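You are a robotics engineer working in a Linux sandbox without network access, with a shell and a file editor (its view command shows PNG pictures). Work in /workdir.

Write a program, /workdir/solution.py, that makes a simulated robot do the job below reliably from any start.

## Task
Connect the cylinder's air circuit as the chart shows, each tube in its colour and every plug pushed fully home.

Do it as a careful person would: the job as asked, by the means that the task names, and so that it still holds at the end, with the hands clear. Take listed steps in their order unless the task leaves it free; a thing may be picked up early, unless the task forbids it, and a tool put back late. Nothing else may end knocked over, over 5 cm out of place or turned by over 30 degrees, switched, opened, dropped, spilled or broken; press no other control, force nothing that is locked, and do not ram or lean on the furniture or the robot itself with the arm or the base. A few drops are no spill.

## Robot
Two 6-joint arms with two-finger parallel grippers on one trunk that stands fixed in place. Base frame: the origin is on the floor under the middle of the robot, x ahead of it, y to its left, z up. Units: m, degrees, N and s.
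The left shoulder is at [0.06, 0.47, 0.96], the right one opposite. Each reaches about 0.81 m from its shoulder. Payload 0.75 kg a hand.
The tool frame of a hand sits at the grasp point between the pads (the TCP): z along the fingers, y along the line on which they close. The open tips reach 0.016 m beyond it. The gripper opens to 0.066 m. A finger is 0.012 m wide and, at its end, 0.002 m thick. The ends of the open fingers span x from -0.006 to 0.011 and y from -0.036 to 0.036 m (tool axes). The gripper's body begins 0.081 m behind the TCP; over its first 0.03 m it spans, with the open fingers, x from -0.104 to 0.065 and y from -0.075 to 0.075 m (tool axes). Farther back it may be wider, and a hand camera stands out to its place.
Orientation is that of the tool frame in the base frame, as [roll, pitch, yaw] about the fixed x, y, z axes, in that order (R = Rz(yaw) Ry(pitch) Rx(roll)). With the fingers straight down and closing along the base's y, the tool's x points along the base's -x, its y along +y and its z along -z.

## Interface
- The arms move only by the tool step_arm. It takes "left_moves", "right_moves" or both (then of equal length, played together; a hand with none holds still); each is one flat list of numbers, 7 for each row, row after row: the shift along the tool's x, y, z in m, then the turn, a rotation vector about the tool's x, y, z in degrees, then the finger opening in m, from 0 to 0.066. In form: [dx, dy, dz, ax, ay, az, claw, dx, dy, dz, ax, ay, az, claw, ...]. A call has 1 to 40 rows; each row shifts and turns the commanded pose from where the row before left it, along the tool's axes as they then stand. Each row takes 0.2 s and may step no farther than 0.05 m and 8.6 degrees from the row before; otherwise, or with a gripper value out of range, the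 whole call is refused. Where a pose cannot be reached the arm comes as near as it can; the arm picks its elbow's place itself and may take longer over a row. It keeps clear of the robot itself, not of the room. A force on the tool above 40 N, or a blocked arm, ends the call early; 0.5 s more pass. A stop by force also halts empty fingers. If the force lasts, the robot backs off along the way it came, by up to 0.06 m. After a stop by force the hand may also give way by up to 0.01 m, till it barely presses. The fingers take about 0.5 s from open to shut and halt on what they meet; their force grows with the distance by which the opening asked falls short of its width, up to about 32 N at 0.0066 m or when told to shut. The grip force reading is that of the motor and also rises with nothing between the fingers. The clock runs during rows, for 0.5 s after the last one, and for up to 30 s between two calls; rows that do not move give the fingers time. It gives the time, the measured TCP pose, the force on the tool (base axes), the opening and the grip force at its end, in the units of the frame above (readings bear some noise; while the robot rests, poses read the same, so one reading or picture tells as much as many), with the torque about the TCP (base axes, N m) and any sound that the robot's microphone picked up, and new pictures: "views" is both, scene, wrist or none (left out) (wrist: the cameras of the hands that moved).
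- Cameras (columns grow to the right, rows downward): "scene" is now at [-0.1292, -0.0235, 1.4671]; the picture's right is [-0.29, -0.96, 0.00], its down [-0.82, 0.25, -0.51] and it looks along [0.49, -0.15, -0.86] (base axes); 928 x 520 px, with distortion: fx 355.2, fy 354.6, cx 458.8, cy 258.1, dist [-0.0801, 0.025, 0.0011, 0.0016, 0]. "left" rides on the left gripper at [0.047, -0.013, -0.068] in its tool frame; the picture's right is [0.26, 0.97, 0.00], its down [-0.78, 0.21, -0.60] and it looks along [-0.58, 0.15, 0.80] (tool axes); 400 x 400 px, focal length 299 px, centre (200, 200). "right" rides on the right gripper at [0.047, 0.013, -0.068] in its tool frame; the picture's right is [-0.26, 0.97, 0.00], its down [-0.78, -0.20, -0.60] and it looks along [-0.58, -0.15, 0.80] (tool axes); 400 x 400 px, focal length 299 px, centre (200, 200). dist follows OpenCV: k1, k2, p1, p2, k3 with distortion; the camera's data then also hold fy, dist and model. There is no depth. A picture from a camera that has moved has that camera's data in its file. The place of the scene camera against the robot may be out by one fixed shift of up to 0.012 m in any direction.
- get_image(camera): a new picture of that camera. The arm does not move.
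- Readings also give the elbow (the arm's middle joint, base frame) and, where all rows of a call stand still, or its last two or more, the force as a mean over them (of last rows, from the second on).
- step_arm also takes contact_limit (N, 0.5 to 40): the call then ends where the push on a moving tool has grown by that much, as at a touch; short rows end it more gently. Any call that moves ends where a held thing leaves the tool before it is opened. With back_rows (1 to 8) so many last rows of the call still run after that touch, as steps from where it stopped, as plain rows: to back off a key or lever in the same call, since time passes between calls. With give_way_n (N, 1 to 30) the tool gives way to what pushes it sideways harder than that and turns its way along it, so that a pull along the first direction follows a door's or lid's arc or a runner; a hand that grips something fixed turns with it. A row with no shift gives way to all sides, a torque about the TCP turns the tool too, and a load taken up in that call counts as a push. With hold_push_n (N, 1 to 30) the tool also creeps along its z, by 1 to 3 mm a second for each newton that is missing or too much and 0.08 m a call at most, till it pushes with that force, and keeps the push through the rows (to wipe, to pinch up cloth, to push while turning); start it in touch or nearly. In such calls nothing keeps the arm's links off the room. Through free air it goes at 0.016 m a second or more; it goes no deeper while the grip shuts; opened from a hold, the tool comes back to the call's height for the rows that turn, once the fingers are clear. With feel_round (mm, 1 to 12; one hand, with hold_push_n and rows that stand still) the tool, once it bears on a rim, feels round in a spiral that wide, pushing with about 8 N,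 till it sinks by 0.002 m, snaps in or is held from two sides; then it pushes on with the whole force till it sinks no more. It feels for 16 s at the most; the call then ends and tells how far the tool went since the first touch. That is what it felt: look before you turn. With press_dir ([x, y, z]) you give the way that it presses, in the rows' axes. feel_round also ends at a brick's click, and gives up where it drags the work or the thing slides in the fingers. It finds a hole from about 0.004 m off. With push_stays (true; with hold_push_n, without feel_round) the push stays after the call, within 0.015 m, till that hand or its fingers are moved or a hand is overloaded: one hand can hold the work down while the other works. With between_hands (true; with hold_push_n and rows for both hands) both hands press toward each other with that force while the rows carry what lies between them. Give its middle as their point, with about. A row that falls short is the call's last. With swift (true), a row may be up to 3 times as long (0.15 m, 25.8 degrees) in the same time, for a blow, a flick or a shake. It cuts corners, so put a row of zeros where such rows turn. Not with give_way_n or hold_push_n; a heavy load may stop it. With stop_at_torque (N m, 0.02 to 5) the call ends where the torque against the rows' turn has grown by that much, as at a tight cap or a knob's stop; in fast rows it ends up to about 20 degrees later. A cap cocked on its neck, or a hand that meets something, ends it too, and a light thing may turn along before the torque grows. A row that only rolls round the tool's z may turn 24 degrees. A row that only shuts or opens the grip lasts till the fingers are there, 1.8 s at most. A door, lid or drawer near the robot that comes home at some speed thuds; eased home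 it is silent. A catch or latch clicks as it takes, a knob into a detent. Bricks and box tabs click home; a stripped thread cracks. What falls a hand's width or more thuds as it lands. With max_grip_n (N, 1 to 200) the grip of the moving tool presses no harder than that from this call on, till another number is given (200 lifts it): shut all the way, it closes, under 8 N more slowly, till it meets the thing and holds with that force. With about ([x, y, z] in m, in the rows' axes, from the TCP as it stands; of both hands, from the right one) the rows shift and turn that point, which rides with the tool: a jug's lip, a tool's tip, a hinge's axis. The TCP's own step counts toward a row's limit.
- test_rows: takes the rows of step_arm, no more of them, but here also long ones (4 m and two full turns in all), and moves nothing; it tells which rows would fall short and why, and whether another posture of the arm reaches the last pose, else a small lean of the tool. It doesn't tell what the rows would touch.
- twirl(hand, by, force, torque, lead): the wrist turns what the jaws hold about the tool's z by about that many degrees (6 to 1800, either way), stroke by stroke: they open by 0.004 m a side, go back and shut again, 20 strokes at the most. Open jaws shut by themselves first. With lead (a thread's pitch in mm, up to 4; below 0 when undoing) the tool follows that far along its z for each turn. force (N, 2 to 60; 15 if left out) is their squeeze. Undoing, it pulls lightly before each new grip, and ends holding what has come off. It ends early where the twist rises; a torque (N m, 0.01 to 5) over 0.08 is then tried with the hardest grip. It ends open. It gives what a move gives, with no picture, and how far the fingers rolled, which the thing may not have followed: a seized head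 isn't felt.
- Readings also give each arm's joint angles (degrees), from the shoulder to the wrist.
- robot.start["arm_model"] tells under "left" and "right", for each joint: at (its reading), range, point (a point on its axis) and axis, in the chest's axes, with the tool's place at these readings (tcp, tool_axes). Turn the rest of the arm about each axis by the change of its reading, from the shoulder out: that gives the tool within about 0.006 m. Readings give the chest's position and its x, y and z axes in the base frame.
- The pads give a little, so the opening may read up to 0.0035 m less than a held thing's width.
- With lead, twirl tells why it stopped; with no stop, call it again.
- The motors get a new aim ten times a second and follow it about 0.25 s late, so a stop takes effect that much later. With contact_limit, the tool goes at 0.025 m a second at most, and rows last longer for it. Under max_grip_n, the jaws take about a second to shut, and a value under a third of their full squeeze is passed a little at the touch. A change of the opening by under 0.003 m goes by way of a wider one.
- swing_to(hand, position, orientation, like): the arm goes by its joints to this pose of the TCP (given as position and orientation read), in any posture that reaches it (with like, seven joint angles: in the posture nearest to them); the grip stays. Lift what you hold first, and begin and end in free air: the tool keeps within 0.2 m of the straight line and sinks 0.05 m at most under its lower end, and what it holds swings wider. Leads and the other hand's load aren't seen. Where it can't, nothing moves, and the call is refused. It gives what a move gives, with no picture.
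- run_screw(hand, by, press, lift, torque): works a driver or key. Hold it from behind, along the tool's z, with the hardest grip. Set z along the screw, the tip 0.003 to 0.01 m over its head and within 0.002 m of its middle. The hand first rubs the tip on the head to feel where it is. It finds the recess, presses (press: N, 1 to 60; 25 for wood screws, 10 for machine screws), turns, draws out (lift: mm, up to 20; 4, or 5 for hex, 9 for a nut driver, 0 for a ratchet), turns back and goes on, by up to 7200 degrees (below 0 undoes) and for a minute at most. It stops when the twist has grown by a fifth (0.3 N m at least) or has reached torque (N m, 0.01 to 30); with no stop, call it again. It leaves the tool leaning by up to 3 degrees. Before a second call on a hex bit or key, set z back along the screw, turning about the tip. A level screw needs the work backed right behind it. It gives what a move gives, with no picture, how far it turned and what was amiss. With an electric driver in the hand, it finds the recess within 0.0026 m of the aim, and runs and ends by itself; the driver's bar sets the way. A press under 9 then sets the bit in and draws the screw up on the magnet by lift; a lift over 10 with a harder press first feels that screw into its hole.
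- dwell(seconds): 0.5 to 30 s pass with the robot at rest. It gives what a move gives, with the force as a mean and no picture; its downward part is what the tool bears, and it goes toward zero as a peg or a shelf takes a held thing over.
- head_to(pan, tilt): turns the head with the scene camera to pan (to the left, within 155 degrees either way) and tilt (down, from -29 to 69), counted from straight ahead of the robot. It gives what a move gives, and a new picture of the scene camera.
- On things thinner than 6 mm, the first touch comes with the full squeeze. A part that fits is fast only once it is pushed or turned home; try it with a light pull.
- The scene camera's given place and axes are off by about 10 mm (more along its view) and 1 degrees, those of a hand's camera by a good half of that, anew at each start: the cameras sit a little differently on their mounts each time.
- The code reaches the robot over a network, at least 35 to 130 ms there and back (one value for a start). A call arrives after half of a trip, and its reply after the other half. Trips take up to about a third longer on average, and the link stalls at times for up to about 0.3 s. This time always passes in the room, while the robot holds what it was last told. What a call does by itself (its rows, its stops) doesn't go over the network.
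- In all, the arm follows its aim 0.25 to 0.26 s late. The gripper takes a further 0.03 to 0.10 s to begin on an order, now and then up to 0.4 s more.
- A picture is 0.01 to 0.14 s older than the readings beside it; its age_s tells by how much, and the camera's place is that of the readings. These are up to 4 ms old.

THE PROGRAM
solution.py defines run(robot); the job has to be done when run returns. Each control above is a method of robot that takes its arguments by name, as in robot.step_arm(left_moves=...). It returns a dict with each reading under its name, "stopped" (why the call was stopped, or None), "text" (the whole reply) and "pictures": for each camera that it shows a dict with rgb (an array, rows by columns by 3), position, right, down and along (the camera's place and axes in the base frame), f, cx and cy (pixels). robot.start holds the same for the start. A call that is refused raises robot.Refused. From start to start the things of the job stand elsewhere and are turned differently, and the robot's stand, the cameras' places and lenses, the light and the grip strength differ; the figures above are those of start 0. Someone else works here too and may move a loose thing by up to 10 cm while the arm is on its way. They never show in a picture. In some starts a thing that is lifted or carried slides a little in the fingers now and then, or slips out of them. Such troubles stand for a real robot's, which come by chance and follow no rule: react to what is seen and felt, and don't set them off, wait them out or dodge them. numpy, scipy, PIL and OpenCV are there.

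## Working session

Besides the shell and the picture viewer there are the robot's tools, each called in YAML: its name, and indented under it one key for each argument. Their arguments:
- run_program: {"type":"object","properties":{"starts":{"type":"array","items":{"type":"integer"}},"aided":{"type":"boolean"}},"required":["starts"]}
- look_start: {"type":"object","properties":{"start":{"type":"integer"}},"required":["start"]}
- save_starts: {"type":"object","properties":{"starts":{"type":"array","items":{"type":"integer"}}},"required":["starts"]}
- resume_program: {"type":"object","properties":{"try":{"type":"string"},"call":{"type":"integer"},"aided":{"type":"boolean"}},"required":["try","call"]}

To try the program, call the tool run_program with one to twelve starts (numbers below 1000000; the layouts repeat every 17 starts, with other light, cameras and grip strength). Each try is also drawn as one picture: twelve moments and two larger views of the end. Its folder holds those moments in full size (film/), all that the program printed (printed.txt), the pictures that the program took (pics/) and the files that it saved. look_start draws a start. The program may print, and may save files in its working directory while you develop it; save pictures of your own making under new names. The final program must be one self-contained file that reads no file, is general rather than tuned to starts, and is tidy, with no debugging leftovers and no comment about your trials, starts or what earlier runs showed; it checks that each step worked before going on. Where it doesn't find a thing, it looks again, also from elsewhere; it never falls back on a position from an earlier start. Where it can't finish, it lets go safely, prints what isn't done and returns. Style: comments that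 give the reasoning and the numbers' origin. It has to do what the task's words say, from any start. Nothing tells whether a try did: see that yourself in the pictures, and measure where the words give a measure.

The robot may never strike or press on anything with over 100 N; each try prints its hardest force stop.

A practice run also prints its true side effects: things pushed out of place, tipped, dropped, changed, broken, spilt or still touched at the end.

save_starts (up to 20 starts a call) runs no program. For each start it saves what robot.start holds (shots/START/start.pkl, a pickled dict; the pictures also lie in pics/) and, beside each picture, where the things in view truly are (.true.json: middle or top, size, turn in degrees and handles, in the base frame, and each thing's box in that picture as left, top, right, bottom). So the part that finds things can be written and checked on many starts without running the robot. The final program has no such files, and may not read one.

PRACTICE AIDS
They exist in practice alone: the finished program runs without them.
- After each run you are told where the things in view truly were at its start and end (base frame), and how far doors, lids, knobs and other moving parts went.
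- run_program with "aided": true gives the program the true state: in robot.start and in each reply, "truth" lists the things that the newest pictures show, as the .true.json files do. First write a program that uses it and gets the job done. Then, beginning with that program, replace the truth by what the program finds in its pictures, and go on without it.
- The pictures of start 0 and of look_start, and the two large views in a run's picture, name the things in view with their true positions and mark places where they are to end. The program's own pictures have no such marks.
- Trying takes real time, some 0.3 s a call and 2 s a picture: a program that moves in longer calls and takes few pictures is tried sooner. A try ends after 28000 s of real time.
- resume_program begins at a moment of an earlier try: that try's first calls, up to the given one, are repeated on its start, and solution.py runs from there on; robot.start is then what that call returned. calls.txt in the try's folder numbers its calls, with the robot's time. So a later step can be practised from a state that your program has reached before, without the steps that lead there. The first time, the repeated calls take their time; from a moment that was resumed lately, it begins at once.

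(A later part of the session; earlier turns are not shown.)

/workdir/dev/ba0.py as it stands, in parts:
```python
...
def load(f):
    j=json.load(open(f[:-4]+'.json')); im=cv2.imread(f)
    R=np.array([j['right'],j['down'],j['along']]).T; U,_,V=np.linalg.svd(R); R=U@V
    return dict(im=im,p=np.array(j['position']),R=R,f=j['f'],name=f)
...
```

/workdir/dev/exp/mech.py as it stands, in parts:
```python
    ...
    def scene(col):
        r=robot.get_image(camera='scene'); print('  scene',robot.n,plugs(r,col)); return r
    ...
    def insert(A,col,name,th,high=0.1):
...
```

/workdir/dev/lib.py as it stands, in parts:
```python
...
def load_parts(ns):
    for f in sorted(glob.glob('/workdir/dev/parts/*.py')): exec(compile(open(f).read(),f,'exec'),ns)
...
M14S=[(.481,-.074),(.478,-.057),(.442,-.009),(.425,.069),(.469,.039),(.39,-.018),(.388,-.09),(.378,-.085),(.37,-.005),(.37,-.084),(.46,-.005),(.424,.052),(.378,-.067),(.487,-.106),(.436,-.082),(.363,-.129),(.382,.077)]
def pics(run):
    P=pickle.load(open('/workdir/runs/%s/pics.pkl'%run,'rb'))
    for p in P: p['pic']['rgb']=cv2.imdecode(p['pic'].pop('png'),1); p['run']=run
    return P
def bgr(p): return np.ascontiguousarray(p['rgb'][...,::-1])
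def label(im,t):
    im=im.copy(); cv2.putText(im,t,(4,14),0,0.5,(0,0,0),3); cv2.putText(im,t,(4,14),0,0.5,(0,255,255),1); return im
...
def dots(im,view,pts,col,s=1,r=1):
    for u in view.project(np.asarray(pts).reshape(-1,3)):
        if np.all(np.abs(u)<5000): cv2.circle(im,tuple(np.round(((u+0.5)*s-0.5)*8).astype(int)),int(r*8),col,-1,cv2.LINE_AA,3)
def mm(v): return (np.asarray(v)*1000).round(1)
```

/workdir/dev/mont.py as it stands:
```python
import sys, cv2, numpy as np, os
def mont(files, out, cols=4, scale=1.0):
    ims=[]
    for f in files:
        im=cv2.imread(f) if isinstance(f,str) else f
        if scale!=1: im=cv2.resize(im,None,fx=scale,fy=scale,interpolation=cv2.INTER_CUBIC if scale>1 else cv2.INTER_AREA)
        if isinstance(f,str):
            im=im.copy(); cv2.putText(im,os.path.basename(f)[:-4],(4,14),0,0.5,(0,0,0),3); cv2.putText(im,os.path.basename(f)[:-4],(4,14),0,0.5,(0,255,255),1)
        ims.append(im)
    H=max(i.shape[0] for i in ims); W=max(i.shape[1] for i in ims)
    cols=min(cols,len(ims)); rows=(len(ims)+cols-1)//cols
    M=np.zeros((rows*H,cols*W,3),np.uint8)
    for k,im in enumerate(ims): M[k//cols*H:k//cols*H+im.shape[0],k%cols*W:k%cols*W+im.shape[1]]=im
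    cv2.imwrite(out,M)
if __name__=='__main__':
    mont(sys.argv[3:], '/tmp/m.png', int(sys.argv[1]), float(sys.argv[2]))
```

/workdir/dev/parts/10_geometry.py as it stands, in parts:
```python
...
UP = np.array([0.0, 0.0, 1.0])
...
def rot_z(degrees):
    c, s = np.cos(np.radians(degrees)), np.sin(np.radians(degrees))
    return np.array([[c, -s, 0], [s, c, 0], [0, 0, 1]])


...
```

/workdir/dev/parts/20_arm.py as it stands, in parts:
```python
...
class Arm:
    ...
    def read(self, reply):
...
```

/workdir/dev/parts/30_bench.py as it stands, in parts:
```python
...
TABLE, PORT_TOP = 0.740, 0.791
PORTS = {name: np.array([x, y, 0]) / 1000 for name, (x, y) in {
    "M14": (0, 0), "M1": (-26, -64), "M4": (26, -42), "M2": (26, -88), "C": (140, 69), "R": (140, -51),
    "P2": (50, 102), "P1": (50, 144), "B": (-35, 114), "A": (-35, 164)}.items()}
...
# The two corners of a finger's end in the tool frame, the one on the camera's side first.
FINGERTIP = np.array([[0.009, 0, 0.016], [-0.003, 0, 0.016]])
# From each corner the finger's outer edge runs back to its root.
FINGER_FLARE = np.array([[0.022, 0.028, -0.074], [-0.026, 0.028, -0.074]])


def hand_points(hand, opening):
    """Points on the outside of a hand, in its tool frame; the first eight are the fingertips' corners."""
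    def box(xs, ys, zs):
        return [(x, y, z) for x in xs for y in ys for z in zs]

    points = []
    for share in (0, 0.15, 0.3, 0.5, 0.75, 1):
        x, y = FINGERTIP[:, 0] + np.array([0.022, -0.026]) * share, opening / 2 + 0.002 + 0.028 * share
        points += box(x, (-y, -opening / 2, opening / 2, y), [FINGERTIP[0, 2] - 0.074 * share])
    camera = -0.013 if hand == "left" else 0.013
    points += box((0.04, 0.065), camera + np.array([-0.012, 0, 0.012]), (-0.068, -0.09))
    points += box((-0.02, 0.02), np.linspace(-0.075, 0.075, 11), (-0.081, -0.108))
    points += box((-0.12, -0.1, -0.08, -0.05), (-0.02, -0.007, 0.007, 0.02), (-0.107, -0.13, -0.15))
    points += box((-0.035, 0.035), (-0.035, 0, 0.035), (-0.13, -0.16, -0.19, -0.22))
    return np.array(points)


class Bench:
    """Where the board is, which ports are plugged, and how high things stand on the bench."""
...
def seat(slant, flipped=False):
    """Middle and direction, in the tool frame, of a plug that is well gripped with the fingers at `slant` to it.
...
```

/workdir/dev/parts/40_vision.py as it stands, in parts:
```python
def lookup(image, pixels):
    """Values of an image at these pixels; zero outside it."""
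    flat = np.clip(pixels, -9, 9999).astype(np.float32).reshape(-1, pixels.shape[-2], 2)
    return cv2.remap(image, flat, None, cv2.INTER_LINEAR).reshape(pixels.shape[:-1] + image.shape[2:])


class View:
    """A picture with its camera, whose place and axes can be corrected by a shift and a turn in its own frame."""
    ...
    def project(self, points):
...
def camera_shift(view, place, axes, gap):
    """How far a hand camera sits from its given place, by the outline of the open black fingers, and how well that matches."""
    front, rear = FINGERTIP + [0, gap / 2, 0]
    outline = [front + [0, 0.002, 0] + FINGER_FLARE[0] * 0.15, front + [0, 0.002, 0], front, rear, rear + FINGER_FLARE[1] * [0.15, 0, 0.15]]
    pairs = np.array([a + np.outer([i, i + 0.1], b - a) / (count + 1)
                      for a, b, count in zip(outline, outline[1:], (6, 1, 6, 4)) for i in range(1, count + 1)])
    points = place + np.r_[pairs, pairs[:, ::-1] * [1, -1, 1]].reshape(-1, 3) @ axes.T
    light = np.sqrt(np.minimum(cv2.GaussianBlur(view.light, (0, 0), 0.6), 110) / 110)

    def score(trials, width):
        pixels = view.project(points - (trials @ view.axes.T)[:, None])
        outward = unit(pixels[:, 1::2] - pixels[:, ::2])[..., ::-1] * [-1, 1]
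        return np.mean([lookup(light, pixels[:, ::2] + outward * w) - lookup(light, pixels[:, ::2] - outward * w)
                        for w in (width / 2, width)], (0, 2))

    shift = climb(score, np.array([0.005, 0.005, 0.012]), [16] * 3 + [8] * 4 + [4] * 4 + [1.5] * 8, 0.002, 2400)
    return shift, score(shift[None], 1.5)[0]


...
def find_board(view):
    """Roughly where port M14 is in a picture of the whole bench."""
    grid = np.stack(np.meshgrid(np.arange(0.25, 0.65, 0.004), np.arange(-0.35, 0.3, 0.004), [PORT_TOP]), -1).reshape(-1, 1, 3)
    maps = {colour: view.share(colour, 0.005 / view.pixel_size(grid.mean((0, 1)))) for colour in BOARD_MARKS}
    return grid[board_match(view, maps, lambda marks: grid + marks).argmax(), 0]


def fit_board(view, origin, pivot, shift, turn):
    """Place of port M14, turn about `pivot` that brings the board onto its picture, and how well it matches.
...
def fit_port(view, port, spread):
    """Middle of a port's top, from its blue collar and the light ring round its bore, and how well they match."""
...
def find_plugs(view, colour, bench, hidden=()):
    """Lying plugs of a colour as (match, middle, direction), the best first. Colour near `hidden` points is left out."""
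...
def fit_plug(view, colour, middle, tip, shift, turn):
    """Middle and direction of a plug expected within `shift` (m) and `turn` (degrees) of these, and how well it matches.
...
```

View /tmp/m.png

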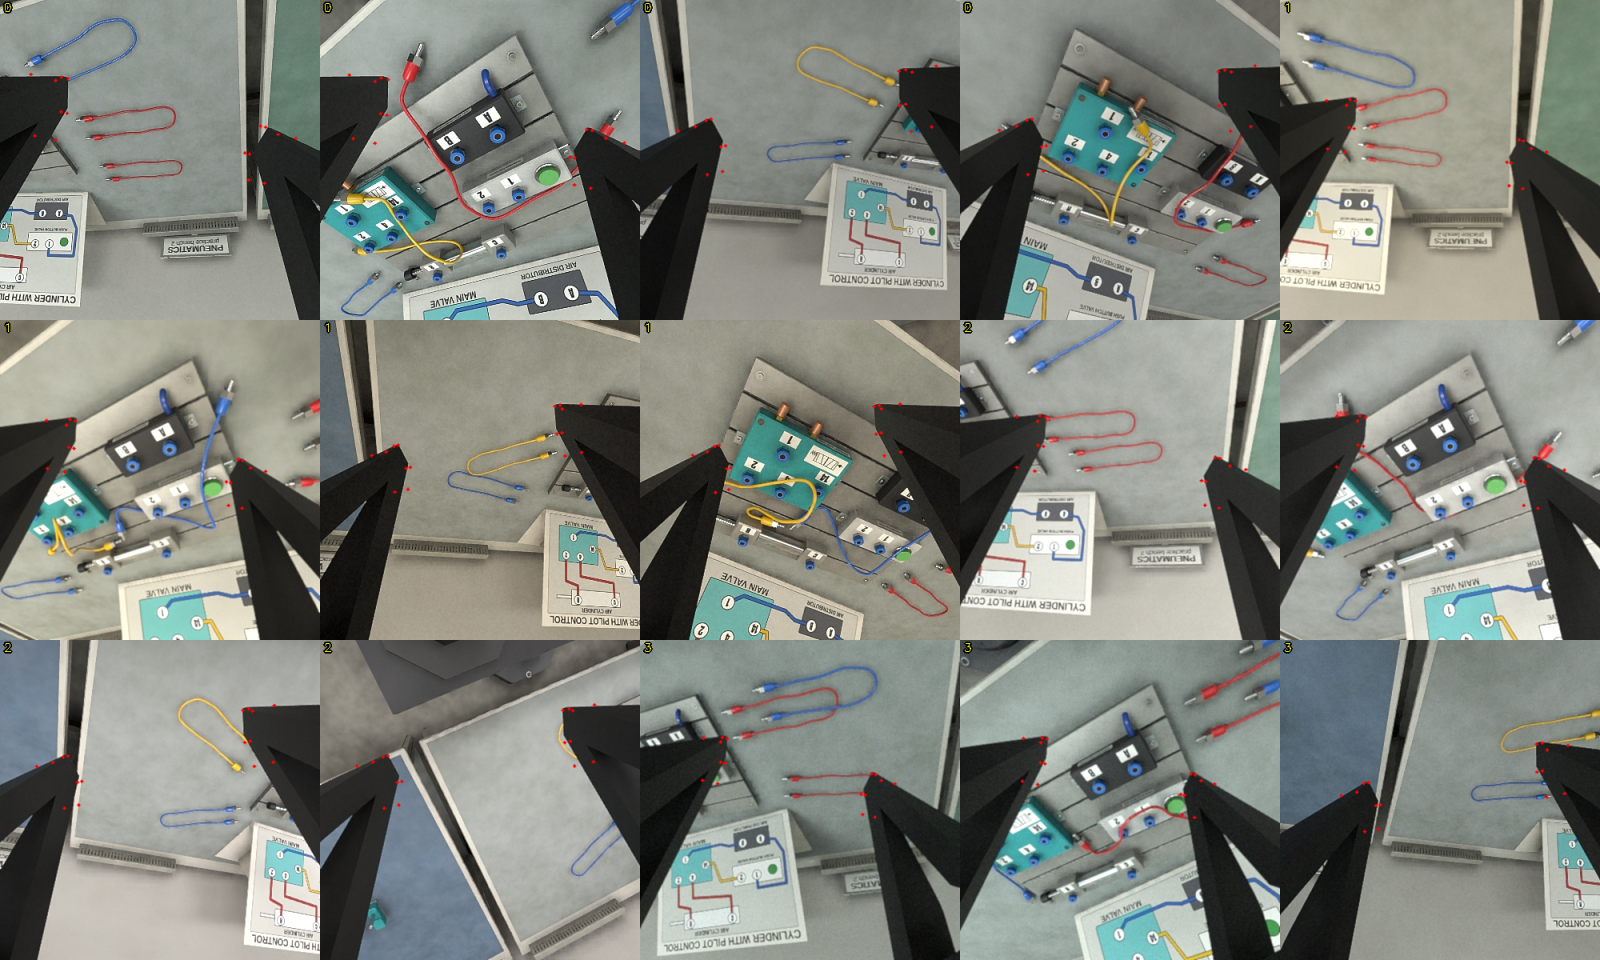

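```bash
cd /workdir/dev; cat > /tmp/t6.py <<'E'
import sys,time; sys.path.insert(0,'/workdir/dev')
from lib import *; load_parts(globals())
ims=[]
for s,h in ((0,'left'),(10,'right')):
    P=pics('015_start%d'%s)
    for p in P:
        if p['cam']==h:
            v=View(p['pic']); 
            if p['tag'] in('park','look'): print(s,h,p['tag'],mm((v.place-p['place'])@p['axes']),(p['axes'].T@v.axes).round(3).ravel(),p['pic']['f'],p['gap'])
    p=[p for p in P if p['cam']==h and p['tag']=='look'][1]
    x,q=camera_shift(View(p['pic']),p['place'],p['axes'],p['gap']); v=View(p['pic'],x)
    im=cv2.resize((255*(bgr(p['pic'])/255.)**0.6).astype(np.uint8),None,fx=4,fy=4,interpolation=cv2.INTER_CUBIC)
    front, rear = FINGERTIP + [0, p['gap'] / 2, 0]
    outline = np.array([front + [0, 0.002, 0] + FINGER_FLARE[0] * 0.15, front + [0, 0.002, 0], front, rear, rear + FINGER_FLARE[1] * [0.15, 0, 0.15]])
    dots(im,v,p['place']+np.r_[outline,outline*[1,-1,1]]@p['axes'].T,(0,0,255),4,3)
    ims.append(im[280:1040])
mont(ims,'/tmp/m.png',1,0.8)
E
python3 /tmp/t6.py
```

```text
0 left park [ 46.4 -13.5 -69.8] [ 0.251 -0.775 -0.58   0.968  0.201  0.151 -0.001 -0.599  0.8  ] 299.0 0.0659
0 left look [ 46.6 -13.  -67.3] [ 0.257 -0.776 -0.577  0.966  0.205  0.154 -0.002 -0.597  0.802] 299.0 0.0659
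0 left look [ 46.8 -12.8 -67.7] [ 0.256 -0.777 -0.575  0.967  0.205  0.153 -0.001 -0.596  0.803] 299.0 0.0659
10 right park [ 48.7  13.3 -73.2] [-0.259 -0.769 -0.584  0.966 -0.203 -0.161  0.006 -0.606  0.796] 299.0 0.066
10 right look [ 48.1  13.  -67.9] [-0.258 -0.775 -0.577  0.966 -0.207 -0.154 -0.    -0.597  0.802] 299.0 0.066
10 right look [ 48.1  12.7 -68.1] [-0.258 -0.775 -0.577  0.966 -0.207 -0.155  0.001 -0.597  0.802] 299.0 0.066
```

View /tmp/m.png

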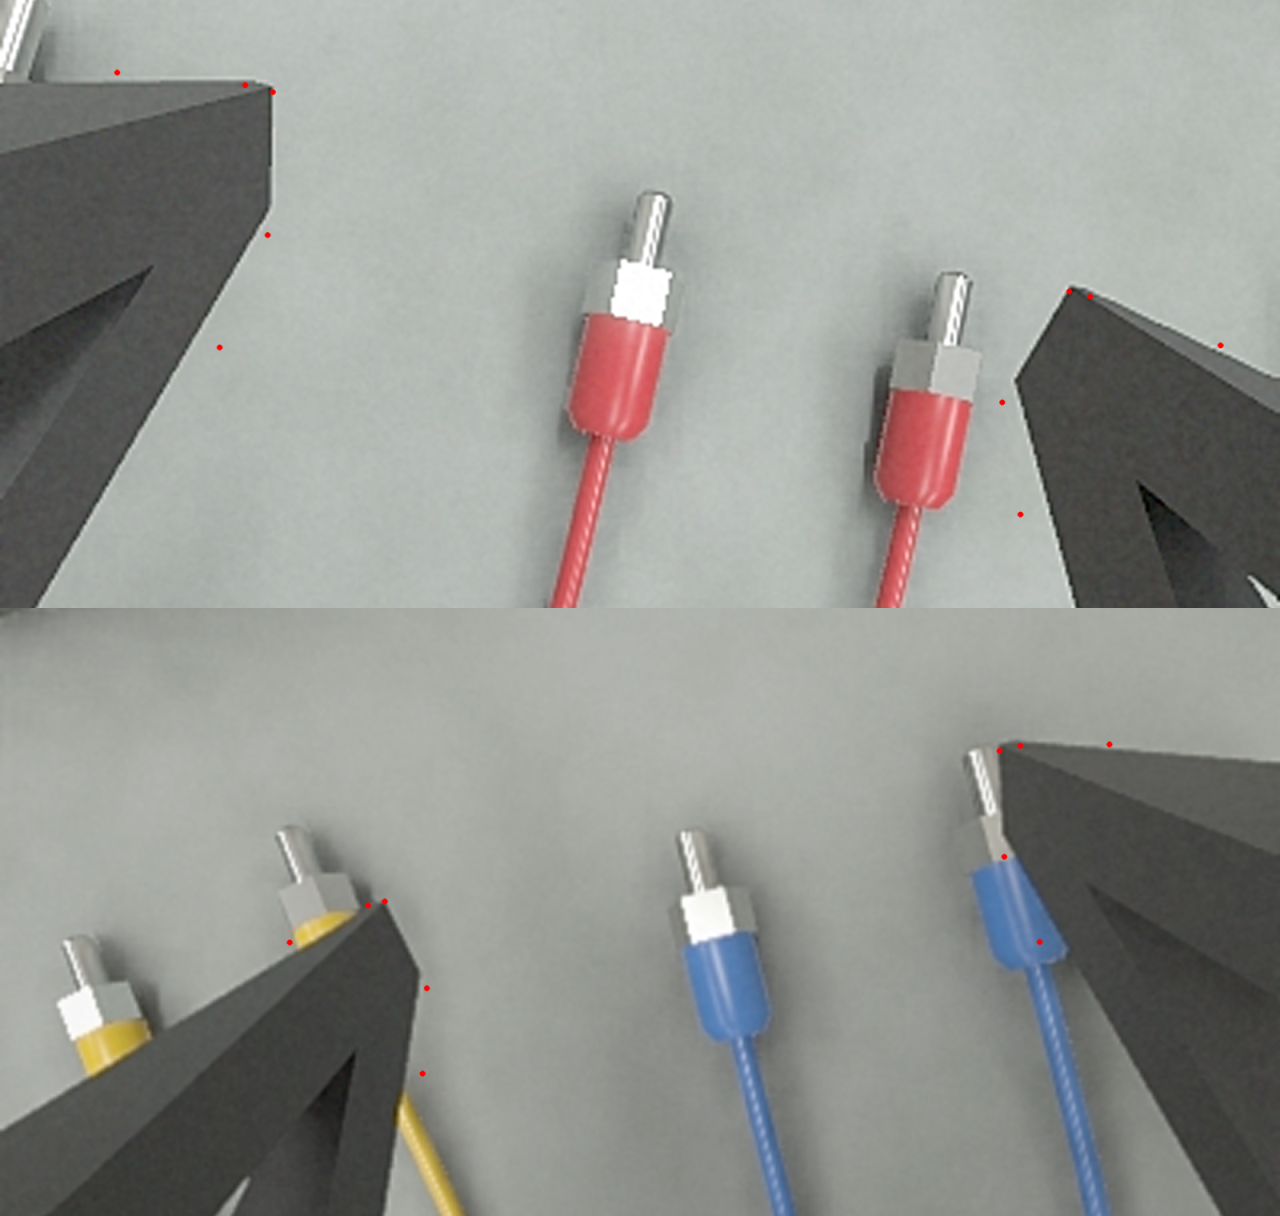

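```bash
cd /workdir/dev; cat > /tmp/t6.py <<'E'
import sys,time; sys.path.insert(0,'/workdir/dev')
from lib import *; load_parts(globals())
from scipy.optimize import minimize
D=[p for s in (0,1,3,6,10,15) for p in pics('015_start%d'%s) if p['tag']=='look'][::2]
V=[View(p['pic']) for p in D]
def setp(x):
    FINGERTIP[:,0]=0.0025+np.array([x[0],-x[0]])/1000; FINGER_FLARE[0,0]=x[1]/1000; FINGER_FLARE[1,0]=-x[2]/1000
x=np.array([4.8,19,24.])
def f(x):
    setp(x); R=[camera_shift(v,p['place'],p['axes'],p['gap']) for v,p in zip(V,D)]; return np.mean([r[1] for r in R]),R
best=f(x)[0]
for step in (1,0.5):
  for k,sc in enumerate((0.3,3,3)):
    for sg in (1,-1):
        while True:
            y=x.copy(); y[k]+=sg*sc*step; q=f(y)[0]
            if q>best: best,x=q,y
            else: break
  print(x,best)
q,R=f(x); print(mm([r[0] for r in R]).mean(0),[round(float(r[1]),2) for r in R])
E
time python3 /tmp/t6.py
```

```text
[ 4.5 16.  21. ] 0.2733856
[ 4.65 16.   18.  ] 0.27704176
[-0.90833333  2.78333333  1.38333333] [0.28, 0.29, 0.25, 0.29, 0.29, 0.32, 0.24, 0.27, 0.3, 0.32, 0.21, 0.26]
real	2m1.392s
user	1m33.929s
sys	0m27.624s
```

```bash
cd /workdir/dev; python3 - <<'E'
s=open('parts/30_bench.py').read()
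s=s.replace('''FINGERTIP = np.array([[0.009, 0, 0.016], [-0.003, 0, 0.016]])
# From each corner the finger's outer edge runs back to its root.
FINGER_FLARE = np.array([[0.022, 0.028, -0.074], [-0.026, 0.028, -0.074]])
''','''FINGERTIP = np.array([[0.0072, 0, 0.016], [-0.0022, 0, 0.016]])
''').replace("np.array([0.022, -0.026]) * share","np.array([0.024, -0.027]) * share")
open('parts/30_bench.py','w').write(s)
s=open('parts/40_vision.py').read()
s=s.replace("outline = [front + [0, 0.002, 0] + FINGER_FLARE[0] * 0.15, front + [0, 0.002, 0], front, rear, rear + FINGER_FLARE[1] * [0.15, 0, 0.15]]",
"outline = [front + [0.0024, 0.0062, -0.011], front + [0, 0.002, 0], front, rear, rear + [-0.0027, 0, -0.011]]")
open('parts/40_vision.py','w').write(s)
E
cat > /tmp/t7.py <<'E'
import sys,time; sys.path.insert(0,'/workdir/dev')
from lib import *; load_parts(globals())
ims=[]
for s in (0,1,2,3,6,10,13,15):
    P=pics('015_start%d'%s)
    sc=View(P[0]['pic']); o,Rr,q=fit_board(sc,find_board(sc),sc.place,0.008,0.8); o[2]=PORT_TOP; B=Bench(o)
    for h in('left','right'):
        Q=[p for p in P if p['cam']==h]
        x,q=max((camera_shift(View(p['pic']),p['place'],p['axes'],p['gap']) for p in Q if p['tag']=='look'),key=lambda r:r[1])
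        p=[p for p in Q if p['tag'].startswith('held')][0]; v=View(p['pic'],x); col=p['tag'].split()[1]
        m,t=seat(54); m,t,q=fit_plug(v,col,p['place']+p['axes']@m,p['axes']@t,0.004,4)
        m,t=(m-p['place'])@p['axes'],t@p['axes']; below=np.array([-t[2],0,t[0]])
        print(s,h[0],'gap %.4f ahead %.1f deep %.1f y %.1f slant %.0f q %.2f'%(p['gap'],1000*(m@t-(FINGERTIP@t).max()),1000*((FINGERTIP@below).max()-m@below),m[1]*1000,np.degrees(np.arctan2(t[0],t[2])),q),end=' | ')
        for p in Q:
            if p['tag'] in('look','hover'):
                v=View(p['pic'],x); T=min((t for t in p['truth'] if 'plug' in t['name']),key=lambda t:np.linalg.norm((t['centre']-p['place'])[:2])); col=T['name'].split()[0]
                F=find_plugs(v,col,B); f=min(F[:4],key=lambda f:np.linalg.norm(f[1]-T['centre']))
                m,t,q=fit_plug(v,col,f[1],f[2],(0.004,0.01,0.004),5)
                print(p['tag'][0],'%.2f'%f[0],mm(m-T['centre']).round().astype(int),'%.0f %.2f'%(np.degrees(t[2]),q),end=' ')
        p=[p for p in Q if p['tag']=='survey']
        if p:
            v=View(p[0]['pic'],x); o2,R2,q=fit_board(v,o,o+[0.04,0.04,0],0.012,2); print('\n      survey',mm(o2-o),np.degrees(cv2.Rodrigues(R2)[0].ravel()).round(1),'%.2f'%q,end=' ports ')
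            for p in Q:
                if p['tag'].startswith('port'):
                    n=p['tag'].split()[1]; o3,q=fit_port(View(p['pic'],x),o2+PORTS[n],0.008); print(mm(o3-o2-PORTS[n]).round().astype(int),'%.2f'%q,end=' ')
        print()
E
python3 /tmp/t7.py
```

```text
0 l gap 0.0113 ahead -0.3 deep 3.6 y -0.0 slant 52 q 0.49 | l 1.29 [-3  2 -5] 2 0.44 h 1.29 [-4 -1 -4] 3 0.43 l 1.27 [-3  3 -4] 1 0.49 h 1.28 [-4  1 -4] -0 0.49 
      survey [ -6.3 -14.3   4.8] [-0.1 -1.5 -1.4] 0.68 ports [-6 -6 -2] 0.61 [-8 -6 -1] 0.62 [-6 -4 -2] 0.58 [-5 -4 -2] 0.62 
0 r gap 0.0127 ahead -0.4 deep 4.5 y -1.0 slant 55 q 0.49 | l 1.24 [-3 -2 -2] 3 0.47 h 1.28 [-2  0 -2] 4 0.46 l 1.09 [-5  0  0] 1 0.51 h 1.24 [-4  2  0] 2 0.53 
      survey [ -4.5 -21.1  -7.3] [-2.2 -1.2  0.4] 0.71 ports [-3  9  6] 0.31 [ 1 12  4] 0.41 [ 2 12  4] 0.43 [-3  6  5] 0.50 
1 l gap 0.0133 ahead -1.6 deep 5.7 y 0.2 slant 54 q 0.56 | l 1.29 [-2  2  0] 4 0.43 h 1.31 [-4  0  0] 7 0.44 l 1.23 [-3  3 -1] 4 0.40 h 1.26 [-4  3 -1] 2 0.47 
      survey [ 10.9 -36.2 -33.7] [ 6.5 -7.7 -1. ] 0.47 ports [-11  14  31] 0.40 [-12  15  32] 0.38 [-10  13  30] 0.36 [-9 13 30] 0.35 
1 r gap 0.0137 ahead -5.0 deep 6.1 y -0.1 slant 53 q 0.55 | l 1.13 [6 0 1] 1 0.50 h 1.19 [ 3 -1  1] 3 0.54 l 1.12 [ 5 -2  1] -0 0.50 h 1.23 [ 3 -3  1] 3 0.54 
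      survey [ 1.  -4.  10.7] [ 2.  -2.2  1.7] 0.63 ports [  3 -15   1] 0.54 [  2 -16   1] 0.55 [  3 -15   0] 0.55 [  3 -15   1] 0.62 
2 l gap 0.0135 ahead -3.5 deep 6.3 y -0.2 slant 56 q 0.49 | l 1.17 [-2  3 -4] 2 0.46 h 1.21 [-3  1 -2] 4 0.46 l 1.28 [-2  4 -4] 4 0.47 h 1.28 [-2  2 -2] 4 0.47 
      survey [-15.5 -13.7   0.8] [ 0.2 -1.9 -2.6] 0.55 ports [-4 -1  1] 0.46 [-5  0  2] 0.48 [-4  0  0] 0.43 [-2 -1  0] 0.46 
2 r gap 0.0138 ahead -7.1 deep 7.5 y -0.2 slant 58 q 0.56 | l 1.12 [ 5 -3  5] 3 0.51 h 1.15 [ 9 -8  4] 3 0.36 l 1.15 [ 5 -3  7] 3 0.53 h 1.14 [ 8 -8  5] 4 0.38 
      survey [-1.4 -0.2 -0.9] [ 0.1 -0.  -0.1] 0.00 ports [-1 -2  2] 0.00 [-1 -2  2] 0.00 [-1 -3  1] 0.00 [ 1 -2  2] 0.00 
3 l gap 0.0134 ahead -8.5 deep 6.0 y -0.2 slant 58 q 0.51 | l 1.27 [6 6 2] 6 0.42 h 1.28 [5 8 1] 4 0.45 l 1.27 [8 3 6] 9 0.42 h 1.32 [6 5 3] 5 0.46 
      survey [ 5.8 -3.7  8.1] [-4.1 -0.3  1.9] 0.55 ports [-2 10  4] 0.12 [3 7 0] 0.13 [ 3 17  3] 0.33 [-7 10  3] 0.12 
3 r gap 0.0116 ahead -3.6 deep 2.3 y -0.2 slant 53 q 0.45 | l 1.12 [-4 -6  0] 1 0.49 h 1.19 [-3 -3  0] 3 0.55 l 1.21 [-4 -5 -2] 1 0.46 h 1.24 [-3 -3 -2] 2 0.53 
      survey [18.1 -4.6 -6.1] [ 0.3 -1.5 -1.1] 0.65 ports [-10  -1   7] 0.12 [-14  10   5] 0.46 [-9  1  5] 0.13 [-13   8   4] 0.49 
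6 l gap 0.0116 ahead -2.9 deep 1.0 y 0.1 slant 55 q 0.44 | l 1.22 [-5  1 -1] 4 0.46 h 1.20 [-8 -3 -2] 3 0.51 l 1.22 [-6  2 -6] 1 0.45 h 1.18 [-9 -2 -2] 4 0.47 
      survey [-1.8  6.2  5.7] [-1.7 -2.7 -2.3] 0.58 ports [-15  -4   0] 0.59 [-17  -4   0] 0.60 [-16  -1  -1] 0.55 [-13  -4  -1] 0.57 
6 r gap 0.0135 ahead -2.1 deep 7.4 y -0.1 slant 57 q 0.52 | l 1.16 [ 0 -2  1] 1 0.47 h 1.18 [-1 -2  2] 4 0.50 l 1.06 [-3 -2  0] 1 0.49 h 1.19 [-3 -1  1] 1 0.58 
      survey [-8.1 12.1 -2.7] [-0.1 -1.2  3. ] 0.63 ports [0 0 5] 0.43 [0 0 6] 0.52 [0 0 5] 0.49 [ 0 -2  7] 0.46 
10 l gap 0.0135 ahead -4.7 deep 8.3 y -0.1 slant 56 q 0.55 | l 1.29 [0 2 3] 3 0.49 h 1.31 [2 3 4] 2 0.50 l 1.29 [0 2 3] 3 0.48 h 1.31 [1 3 3] 3 0.50 
      survey [ 6.3 28.7 -1.6] [-0.2  0.2  1.8] 0.66 ports [ 0 -2  1] 0.55 [ 0 -2  1] 0.57 [ 1 -2  0] 0.57 [ 0 -3  1] 0.54 
10 r gap 0.0134 ahead -1.2 deep 6.7 y -0.4 slant 57 q 0.55 | l 1.11 [-2 -1  0] 2 0.49 h 1.16 [-3 -1  0] 5 0.52 l 1.19 [-2 -2 -2] 2 0.48 h 1.22 [-3 -1 -1] 5 0.51 
      survey [ 4.4 23.5 -0.1] [-1.  -0.8  1.6] 0.73 ports [-5  1  4] 0.26 [-4  1  3] 0.28 [-2  1  2] 0.28 [0 8 1] 0.22 
13 l gap 0.0134 ahead -2.3 deep 6.9 y -0.0 slant 55 q 0.56 | l 1.21 [-3 -1  0] 2 0.46 h 1.27 [-2 -2  2] 1 0.47 l 1.27 [-4  0 -2] 2 0.47 h 1.27 [-3 -2  1] 4 0.47 
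      survey [ -8.  -12.2  -2.5] [ 0.5 -1.1 -1.2] 0.53 ports [ 0 -5  1] 0.44 [ 0 -4  1] 0.44 [ 2 -4  1] 0.42 [ 2 -5  1] 0.43 
13 r gap 0.0113 ahead 5.3 deep 7.5 y -0.6 slant 57 q 0.50 | l 1.16 [-3  0  0] 3 0.50 h 1.18 [-4  3 -1] 3 0.50 l 1.16 [-4  2 -1] 1 0.49 h 1.19 [-4  5 -1] 1 0.58 
      survey [ -5.  -16.1  -4.9] [-0.9 -2.9  2.2] 0.54 ports [-3  4  7] 0.31 [-5  4  8] 0.26 [4 6 5] 0.31 [-3  2  7] 0.63 
15 l gap 0.0135 ahead -6.4 deep 4.1 y 0.5 slant 53 q 0.52 | l 1.28 [5 3 0] 4 0.47 h 1.32 [3 5 1] 2 0.47 l 1.20 [ 5  1 -1] 2 0.45 h 1.24 [ 3  3 -2] 1 0.47 
      survey [ 11.1 -10.5   7.3] [-2.4  0.1 -1.7] 0.62 ports [ 8 14  2] 0.39 [ 9 14  2] 0.40 [ 9 12  1] 0.36 [10 14  2] 0.38 
15 r gap 0.0117 ahead -5.5 deep -0.6 y 0.3 slant 52 q 0.49 | l 1.11 [-4 -8 -5] -0 0.51 h 1.18 [-4 -6 -4] 2 0.50 l 1.10 [ -4 -10  -6] -1 0.51 h 1.16 [-4 -8 -5] 1 0.52 
      survey [39.1  5.3 11. ] [ 1.6 -3.1 -4.1] 0.71 ports [  6 -13   4] 0.11 [-19   3   1] 0.10 [-11   6  -3] 0.09 [-1 -9 16] 0.12 
```

```bash
cd /workdir/dev; cat > /tmp/t8.py <<'E'
import sys,time; sys.path.insert(0,'/workdir/dev')
from lib import *; load_parts(globals())
for n,name,kw,r in pickle.load(open('/workdir/runs/015_start7/log.pkl','rb')):
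    if 'reach' in r['text']: print(n,name,[l for l in r['text'].split('\n') if 'reach' in l],[k for k in r if not k.startswith(('left','right'))],r['right_joint angles']); break
for s in range(17):
    T=json.load(open(glob.glob('/workdir/shots/%d/pics/*scene.true.json'%s)[0]))
    T=T if isinstance(T,list) else T.get('things',T)
    m=np.array([*M14S[s],0])
    if s==0: print(sorted({t['name'] for t in T}))
    print(s,M14S[s],[(mm(t['centre']-m)[:2].astype(int).tolist(),t.get('yaw'),t['size']) for t in T if 'chart' in t['name']],' '.join('%s%d,%d'%(t['name'][0],*mm(t['centre']-m)[:2]) for t in sorted(T,key=lambda t:t['centre'][0]+10*(t['centre'][1]<m[1])) if 'plug' in t['name']))
E
python3 /tmp/t8.py
```

```text
69 step_arm ["right hand out of reach, approached as far as the arm can: row 16 (row 16: the arm can't take that pose from this posture; short by 0.001 m and 6.0 degrees)"] ['stopped', 'text', 't', 'chest position', 'chest axes', 'head pan, tilt', 'stops so far', 'truth'] [24.2, -5.6, 0.0, 136.7, 22.2, 1.5, 13.5]
['blue air tube', 'blue tube plug', 'hand wheel', 'red air tube', 'red tube plug', 'yellow air tube', 'yellow tube plug']
0 (0.481, -0.074) [] b-112,295 b-60,303 r22,326 r74,323 r169,312 r220,306 y-41,-179 y10,-189 b130,-210 b179,-194
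1 (0.478, -0.057) [] b-132,286 b-86,263 r19,306 r71,312 r127,277 r177,261 y16,-232 y60,-205 b178,-226 b229,-234
2 (0.442, -0.009) [] b-129,296 b-78,308 r17,267 r68,261 r115,308 r167,308 y13,-227 y62,-247 b179,-191 b225,-168
3 (0.425, 0.069) [([333, 93], -85.0, [0.42, 0.193, 0.265])] b-72,346 r-52,275 b-20,341 r0,272 r126,331 r177,319 y-63,-216 y-18,-190 b123,-197 b172,-180
4 (0.469, 0.039) [([296, 81], -94.0, [0.42, 0.193, 0.265])] b-185,284 b-137,264 r-40,282 r12,275 r68,293 r119,300 y-38,-253 y11,-236 b145,-216 b197,-217
5 (0.39, -0.018) [([305, 0], -94.0, [0.42, 0.193, 0.265])] b-99,275 b-47,272 r27,290 r79,298 r178,265 r229,255 y-40,-227 y8,-245 b114,-204 b164,-216
6 (0.388, -0.09) [([346, -70], -88.0, [0.42, 0.193, 0.265])] b-93,337 b-42,323 r39,296 r78,328 r138,303 r179,334 y-1,-193 y50,-204 b100,-231 b152,-223
7 (0.378, -0.085) [([349, 131], -87.0, [0.42, 0.193, 0.265])] b-106,321 b-56,307 r-9,321 r37,346 r124,315 r172,295 y-39,-197 y13,-203 b116,-206 b161,-231
8 (0.37, -0.005) [([371, 117], -91.0, [0.42, 0.193, 0.265])] b-67,317 b-15,312 r55,280 r105,268 r185,247 r233,226 y-24,-217 y28,-215 b104,-240 b152,-259
9 (0.37, -0.084) [([371, -62], -87.0, [0.42, 0.193, 0.265])] b-127,297 b-75,294 r47,328 r99,333 r173,312 r222,296 y-1,-169 y51,-167 b145,-203 b197,-202
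10 (0.46, -0.005) [] b-66,346 b-19,324 r61,337 r113,337 r172,361 r218,338 y-3,-199 y48,-190 b122,-211 b174,-210
11 (0.424, 0.052) [] b-107,258 b-63,287 r34,276 r86,271 r143,269 r195,260 y-79,-247 y-28,-259 b191,-239 b241,-227
12 (0.378, -0.067) [([327, 51], -84.0, [0.42, 0.193, 0.265])] b-86,273 b-39,296 r17,270 r69,270 r110,303 r162,296 y-107,-204 y-58,-220 b94,-190 b142,-209
13 (0.487, -0.106) [] b-110,305 b-59,307 r-2,247 r47,264 r115,293 r158,322 y-74,-202 y-24,-218 b122,-220 b171,-239
14 (0.436, -0.082) [([322, 152], -96.0, [0.42, 0.193, 0.265])] b-104,284 b-56,303 r12,307 r63,298 r108,290 r160,290 y-124,-202 y-73,-194 b81,-257 b125,-230
15 (0.363, -0.129) [([331, 136], -84.0, [0.42, 0.193, 0.265])] b-83,298 b-34,281 r24,323 r76,318 r127,323 r179,325 y-35,-205 y15,-190 b162,-204 b210,-184
16 (0.382, 0.077) [([328, 130], -83.0, [0.42, 0.193, 0.265])] b-83,280 b-32,273 r8,327 r60,329 r105,335 r156,325 y-29,-194 y21,-179 b123,-186 b175,-191
```

```bash
cd /workdir/dev; cat > /tmp/t8.py <<'E'
import sys,time; sys.path.insert(0,'/workdir/dev')
from lib import *; load_parts(globals())
ims=[]
for s in (0,1,2,3,6,7,10,13,15,16):
    p=pics('015_start%d'%s)[0]; v=View(p['pic'])
    T=[t for t in p['truth'] if 'chart' in t['name']]
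    if not T: print(s,'none'); continue
    t=T[0]; c=np.array(t['centre']); R=rot_z(t['yaw']+90); foot=c*[1,1,0]+UP*TABLE-R[:,0]*0.0965
    o,Rr,q=fit_board(v,find_board(v),v.place,0.008,0.8); v.axes=Rr.T@v.axes
    Y,H=np.meshgrid(np.arange(0.24,-0.24,-0.001),np.arange(0.29,-0.03,-0.001))
    pts=foot+np.stack([H*0.36,Y,H],-1)@R.T
    im=lookup(bgr(p['pic']),v.project(pts)); ims.append(label(im,'%d'%s)); print(s,t)
mont(ims,'/tmp/m.png',3,1)
E
python3 /tmp/t8.py
```

```text
0 none
1 none
2 none
3 none
6 none
7 none
10 none
13 none
15 none
16 noneTraceback (most recent call last):
  File "/tmp/t8.py", line 13, in <module>
    mont(ims,'/tmp/m.png',3,1)
    ~~~~^^^^^^^^^^^^^^^^^^^^^^
  File "/workdir/dev/mont.py", line 10, in mont
    H=max(i.shape[0] for i in ims); W=max(i.shape[1] for i in ims)
ValueError: max() iterable argument is empty
```

View /tmp/m.png

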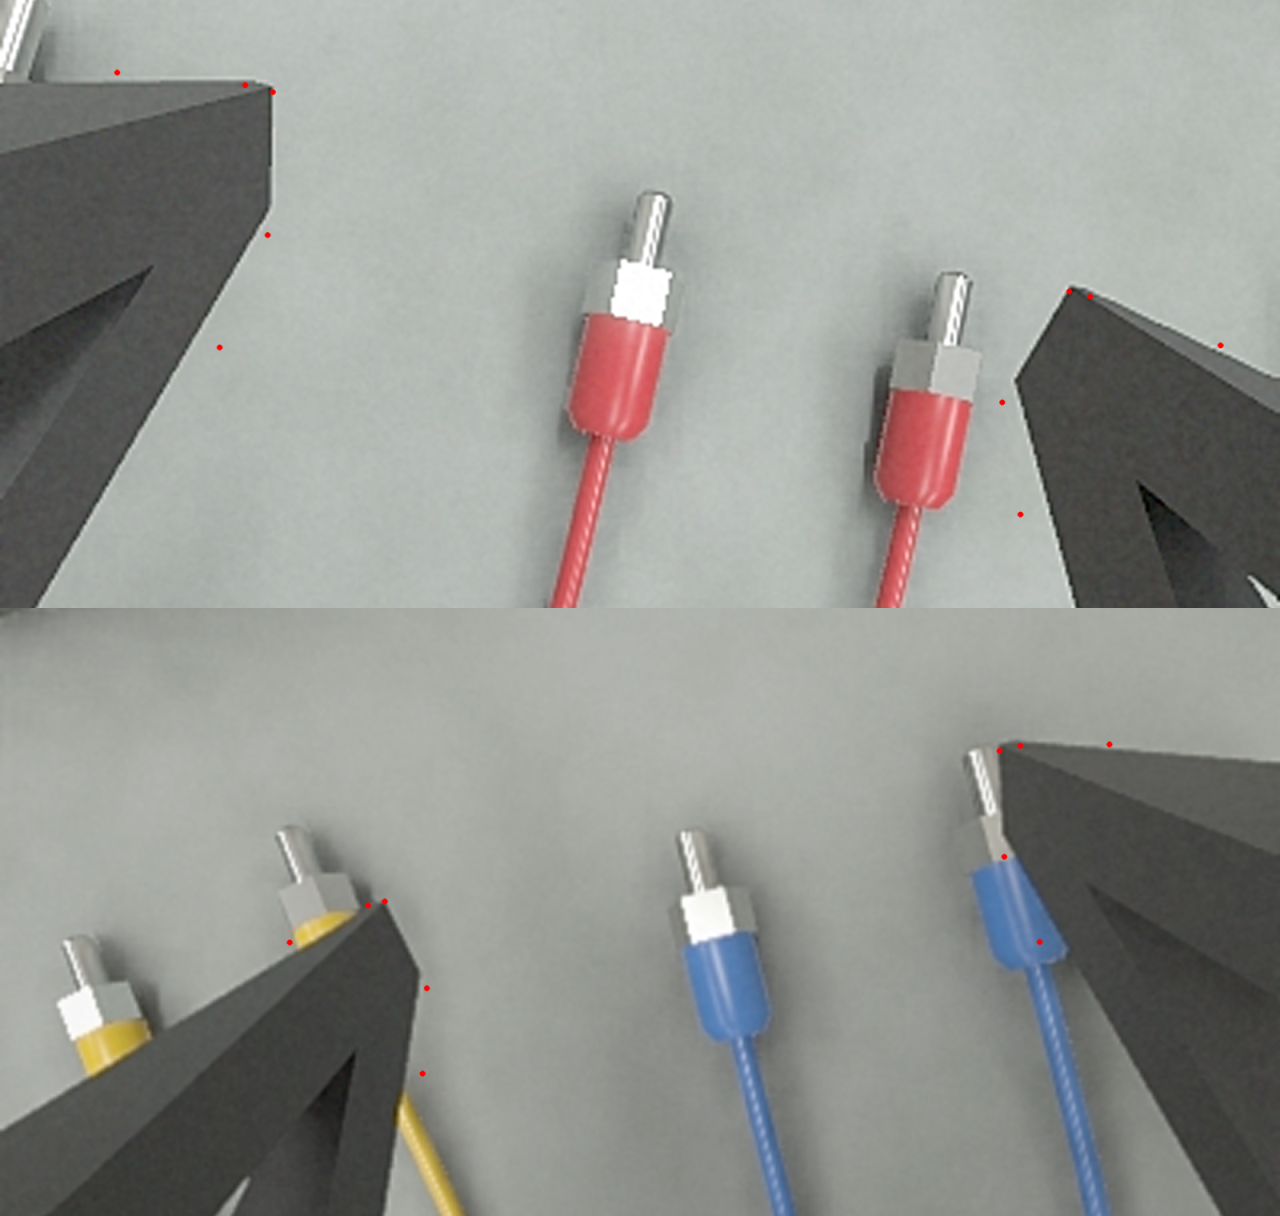

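```bash
cd /workdir/dev; cat > /tmp/t8.py <<'E'
import sys,time; sys.path.insert(0,'/workdir/dev')
from lib import *; load_parts(globals())
ims=[]
for s in (3,6,7,15,16,0):
    p=pics('015_start%d'%s)[0]; v=View(p['pic'])
    T=json.load(open(glob.glob('/workdir/shots/%d/pics/*scene.true.json'%s)[0])); T=T if isinstance(T,list) else T.get('things',T)
    T=[t for t in T if 'chart' in t['name']]
    if not T: continue
    t=T[0]; c=np.array(t['centre']); R=rot_z(t['yaw']+90); foot=c*[1,1,0]+UP*TABLE-R[:,0]*0.0965
    o,Rr,q=fit_board(v,find_board(v),v.place,0.008,0.8); v.axes=Rr.T@v.axes; v.place=v.place+UP*(PORT_TOP-o[2])
    Y,H=np.meshgrid(np.arange(0.24,-0.24,-0.001),np.arange(0.29,-0.03,-0.001))
    pts=foot+np.stack([H*0.36,Y,H],-1)@R.T
    im=lookup(bgr(p['pic']),v.project(pts)); ims.append(label(im,'%d'%s)); print(s,t)
mont(ims,'/tmp/m.png',3,1)
E
python3 /tmp/t8.py
```

```text
3 {'name': 'circuit chart', 'centre': [0.758, 0.162, 0.873], 'size': [0.42, 0.193, 0.265], 'yaw': -85.0, 'tilt': 0, 'foot_top_z': [0.74, 1.005], 'box': [441, -5, 666, 157]}
6 {'name': 'circuit chart', 'centre': [0.734, -0.16, 0.873], 'size': [0.42, 0.193, 0.265], 'yaw': -88.0, 'tilt': 0, 'foot_top_z': [0.74, 1.005], 'box': [468, 55, 680, 204]}
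7 {'name': 'circuit chart', 'centre': [0.727, 0.046, 0.873], 'size': [0.42, 0.193, 0.265], 'yaw': -87.0, 'tilt': 0, 'foot_top_z': [0.74, 1.005], 'box': [423, 9, 604, 147]}
15 {'name': 'circuit chart', 'centre': [0.694, 0.007, 0.873], 'size': [0.42, 0.193, 0.265], 'yaw': -84.0, 'tilt': 0, 'foot_top_z': [0.74, 1.005], 'box': [225, -2, 437, 181]}
16 {'name': 'circuit chart', 'centre': [0.71, 0.207, 0.873], 'size': [0.42, 0.193, 0.265], 'yaw': -83.0, 'tilt': 0, 'foot_top_z': [0.74, 1.005], 'box': [411, 163, 581, 294]}
```

View /tmp/m.png

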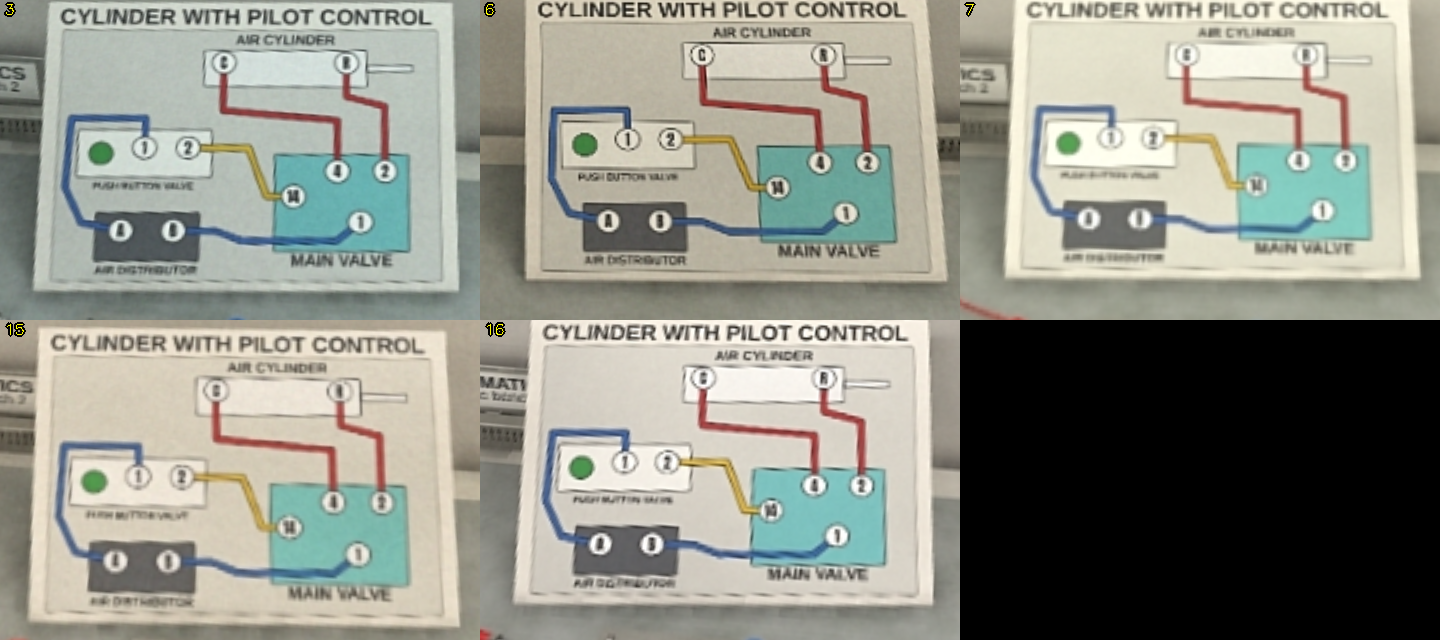

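```bash
cd /workdir/dev; cat > /tmp/t8.py <<'E'
import sys,time; sys.path.insert(0,'/workdir/dev')
from lib import *; load_parts(globals())
ims=[]
for s,sl in ((7,0.55),(7,0.7),(3,0.55),(3,0.7)):
    p=pics('015_start%d'%s)[0]; v=View(p['pic'])
    T=json.load(open(glob.glob('/workdir/shots/%d/pics/*scene.true.json'%s)[0])); T=T if isinstance(T,list) else T.get('things',T)
    t=[t for t in T if 'chart' in t['name']][0]; c=np.array(t['centre']); R=rot_z(t['yaw']+90); foot=c*[1,1,0]+UP*TABLE-R[:,0]*0.0965
    o,Rr,q=fit_board(v,find_board(v),v.place,0.008,0.8); v.axes=Rr.T@v.axes; v.place=v.place+UP*(PORT_TOP-o[2])
    foot+=R@({7:[0.014,-0.013,0],3:[0.0,-0.004,0]}[s])
    Y,H=np.meshgrid(np.arange(0.25,-0.25,-0.001),np.arange(0.30,-0.03,-0.001))
    im=lookup(bgr(p['pic']),v.project(foot+np.stack([H*sl,Y,H],-1)@R.T)); im[::50,::4]=(255,0,255); im[::4,::50]=(255,0,255); ims.append(label(im,'%d %.2f'%(s,sl)))
mont(ims,'/tmp/m.png',2,1.3)
E
python3 /tmp/t8.py
```

```text
(no output)
```

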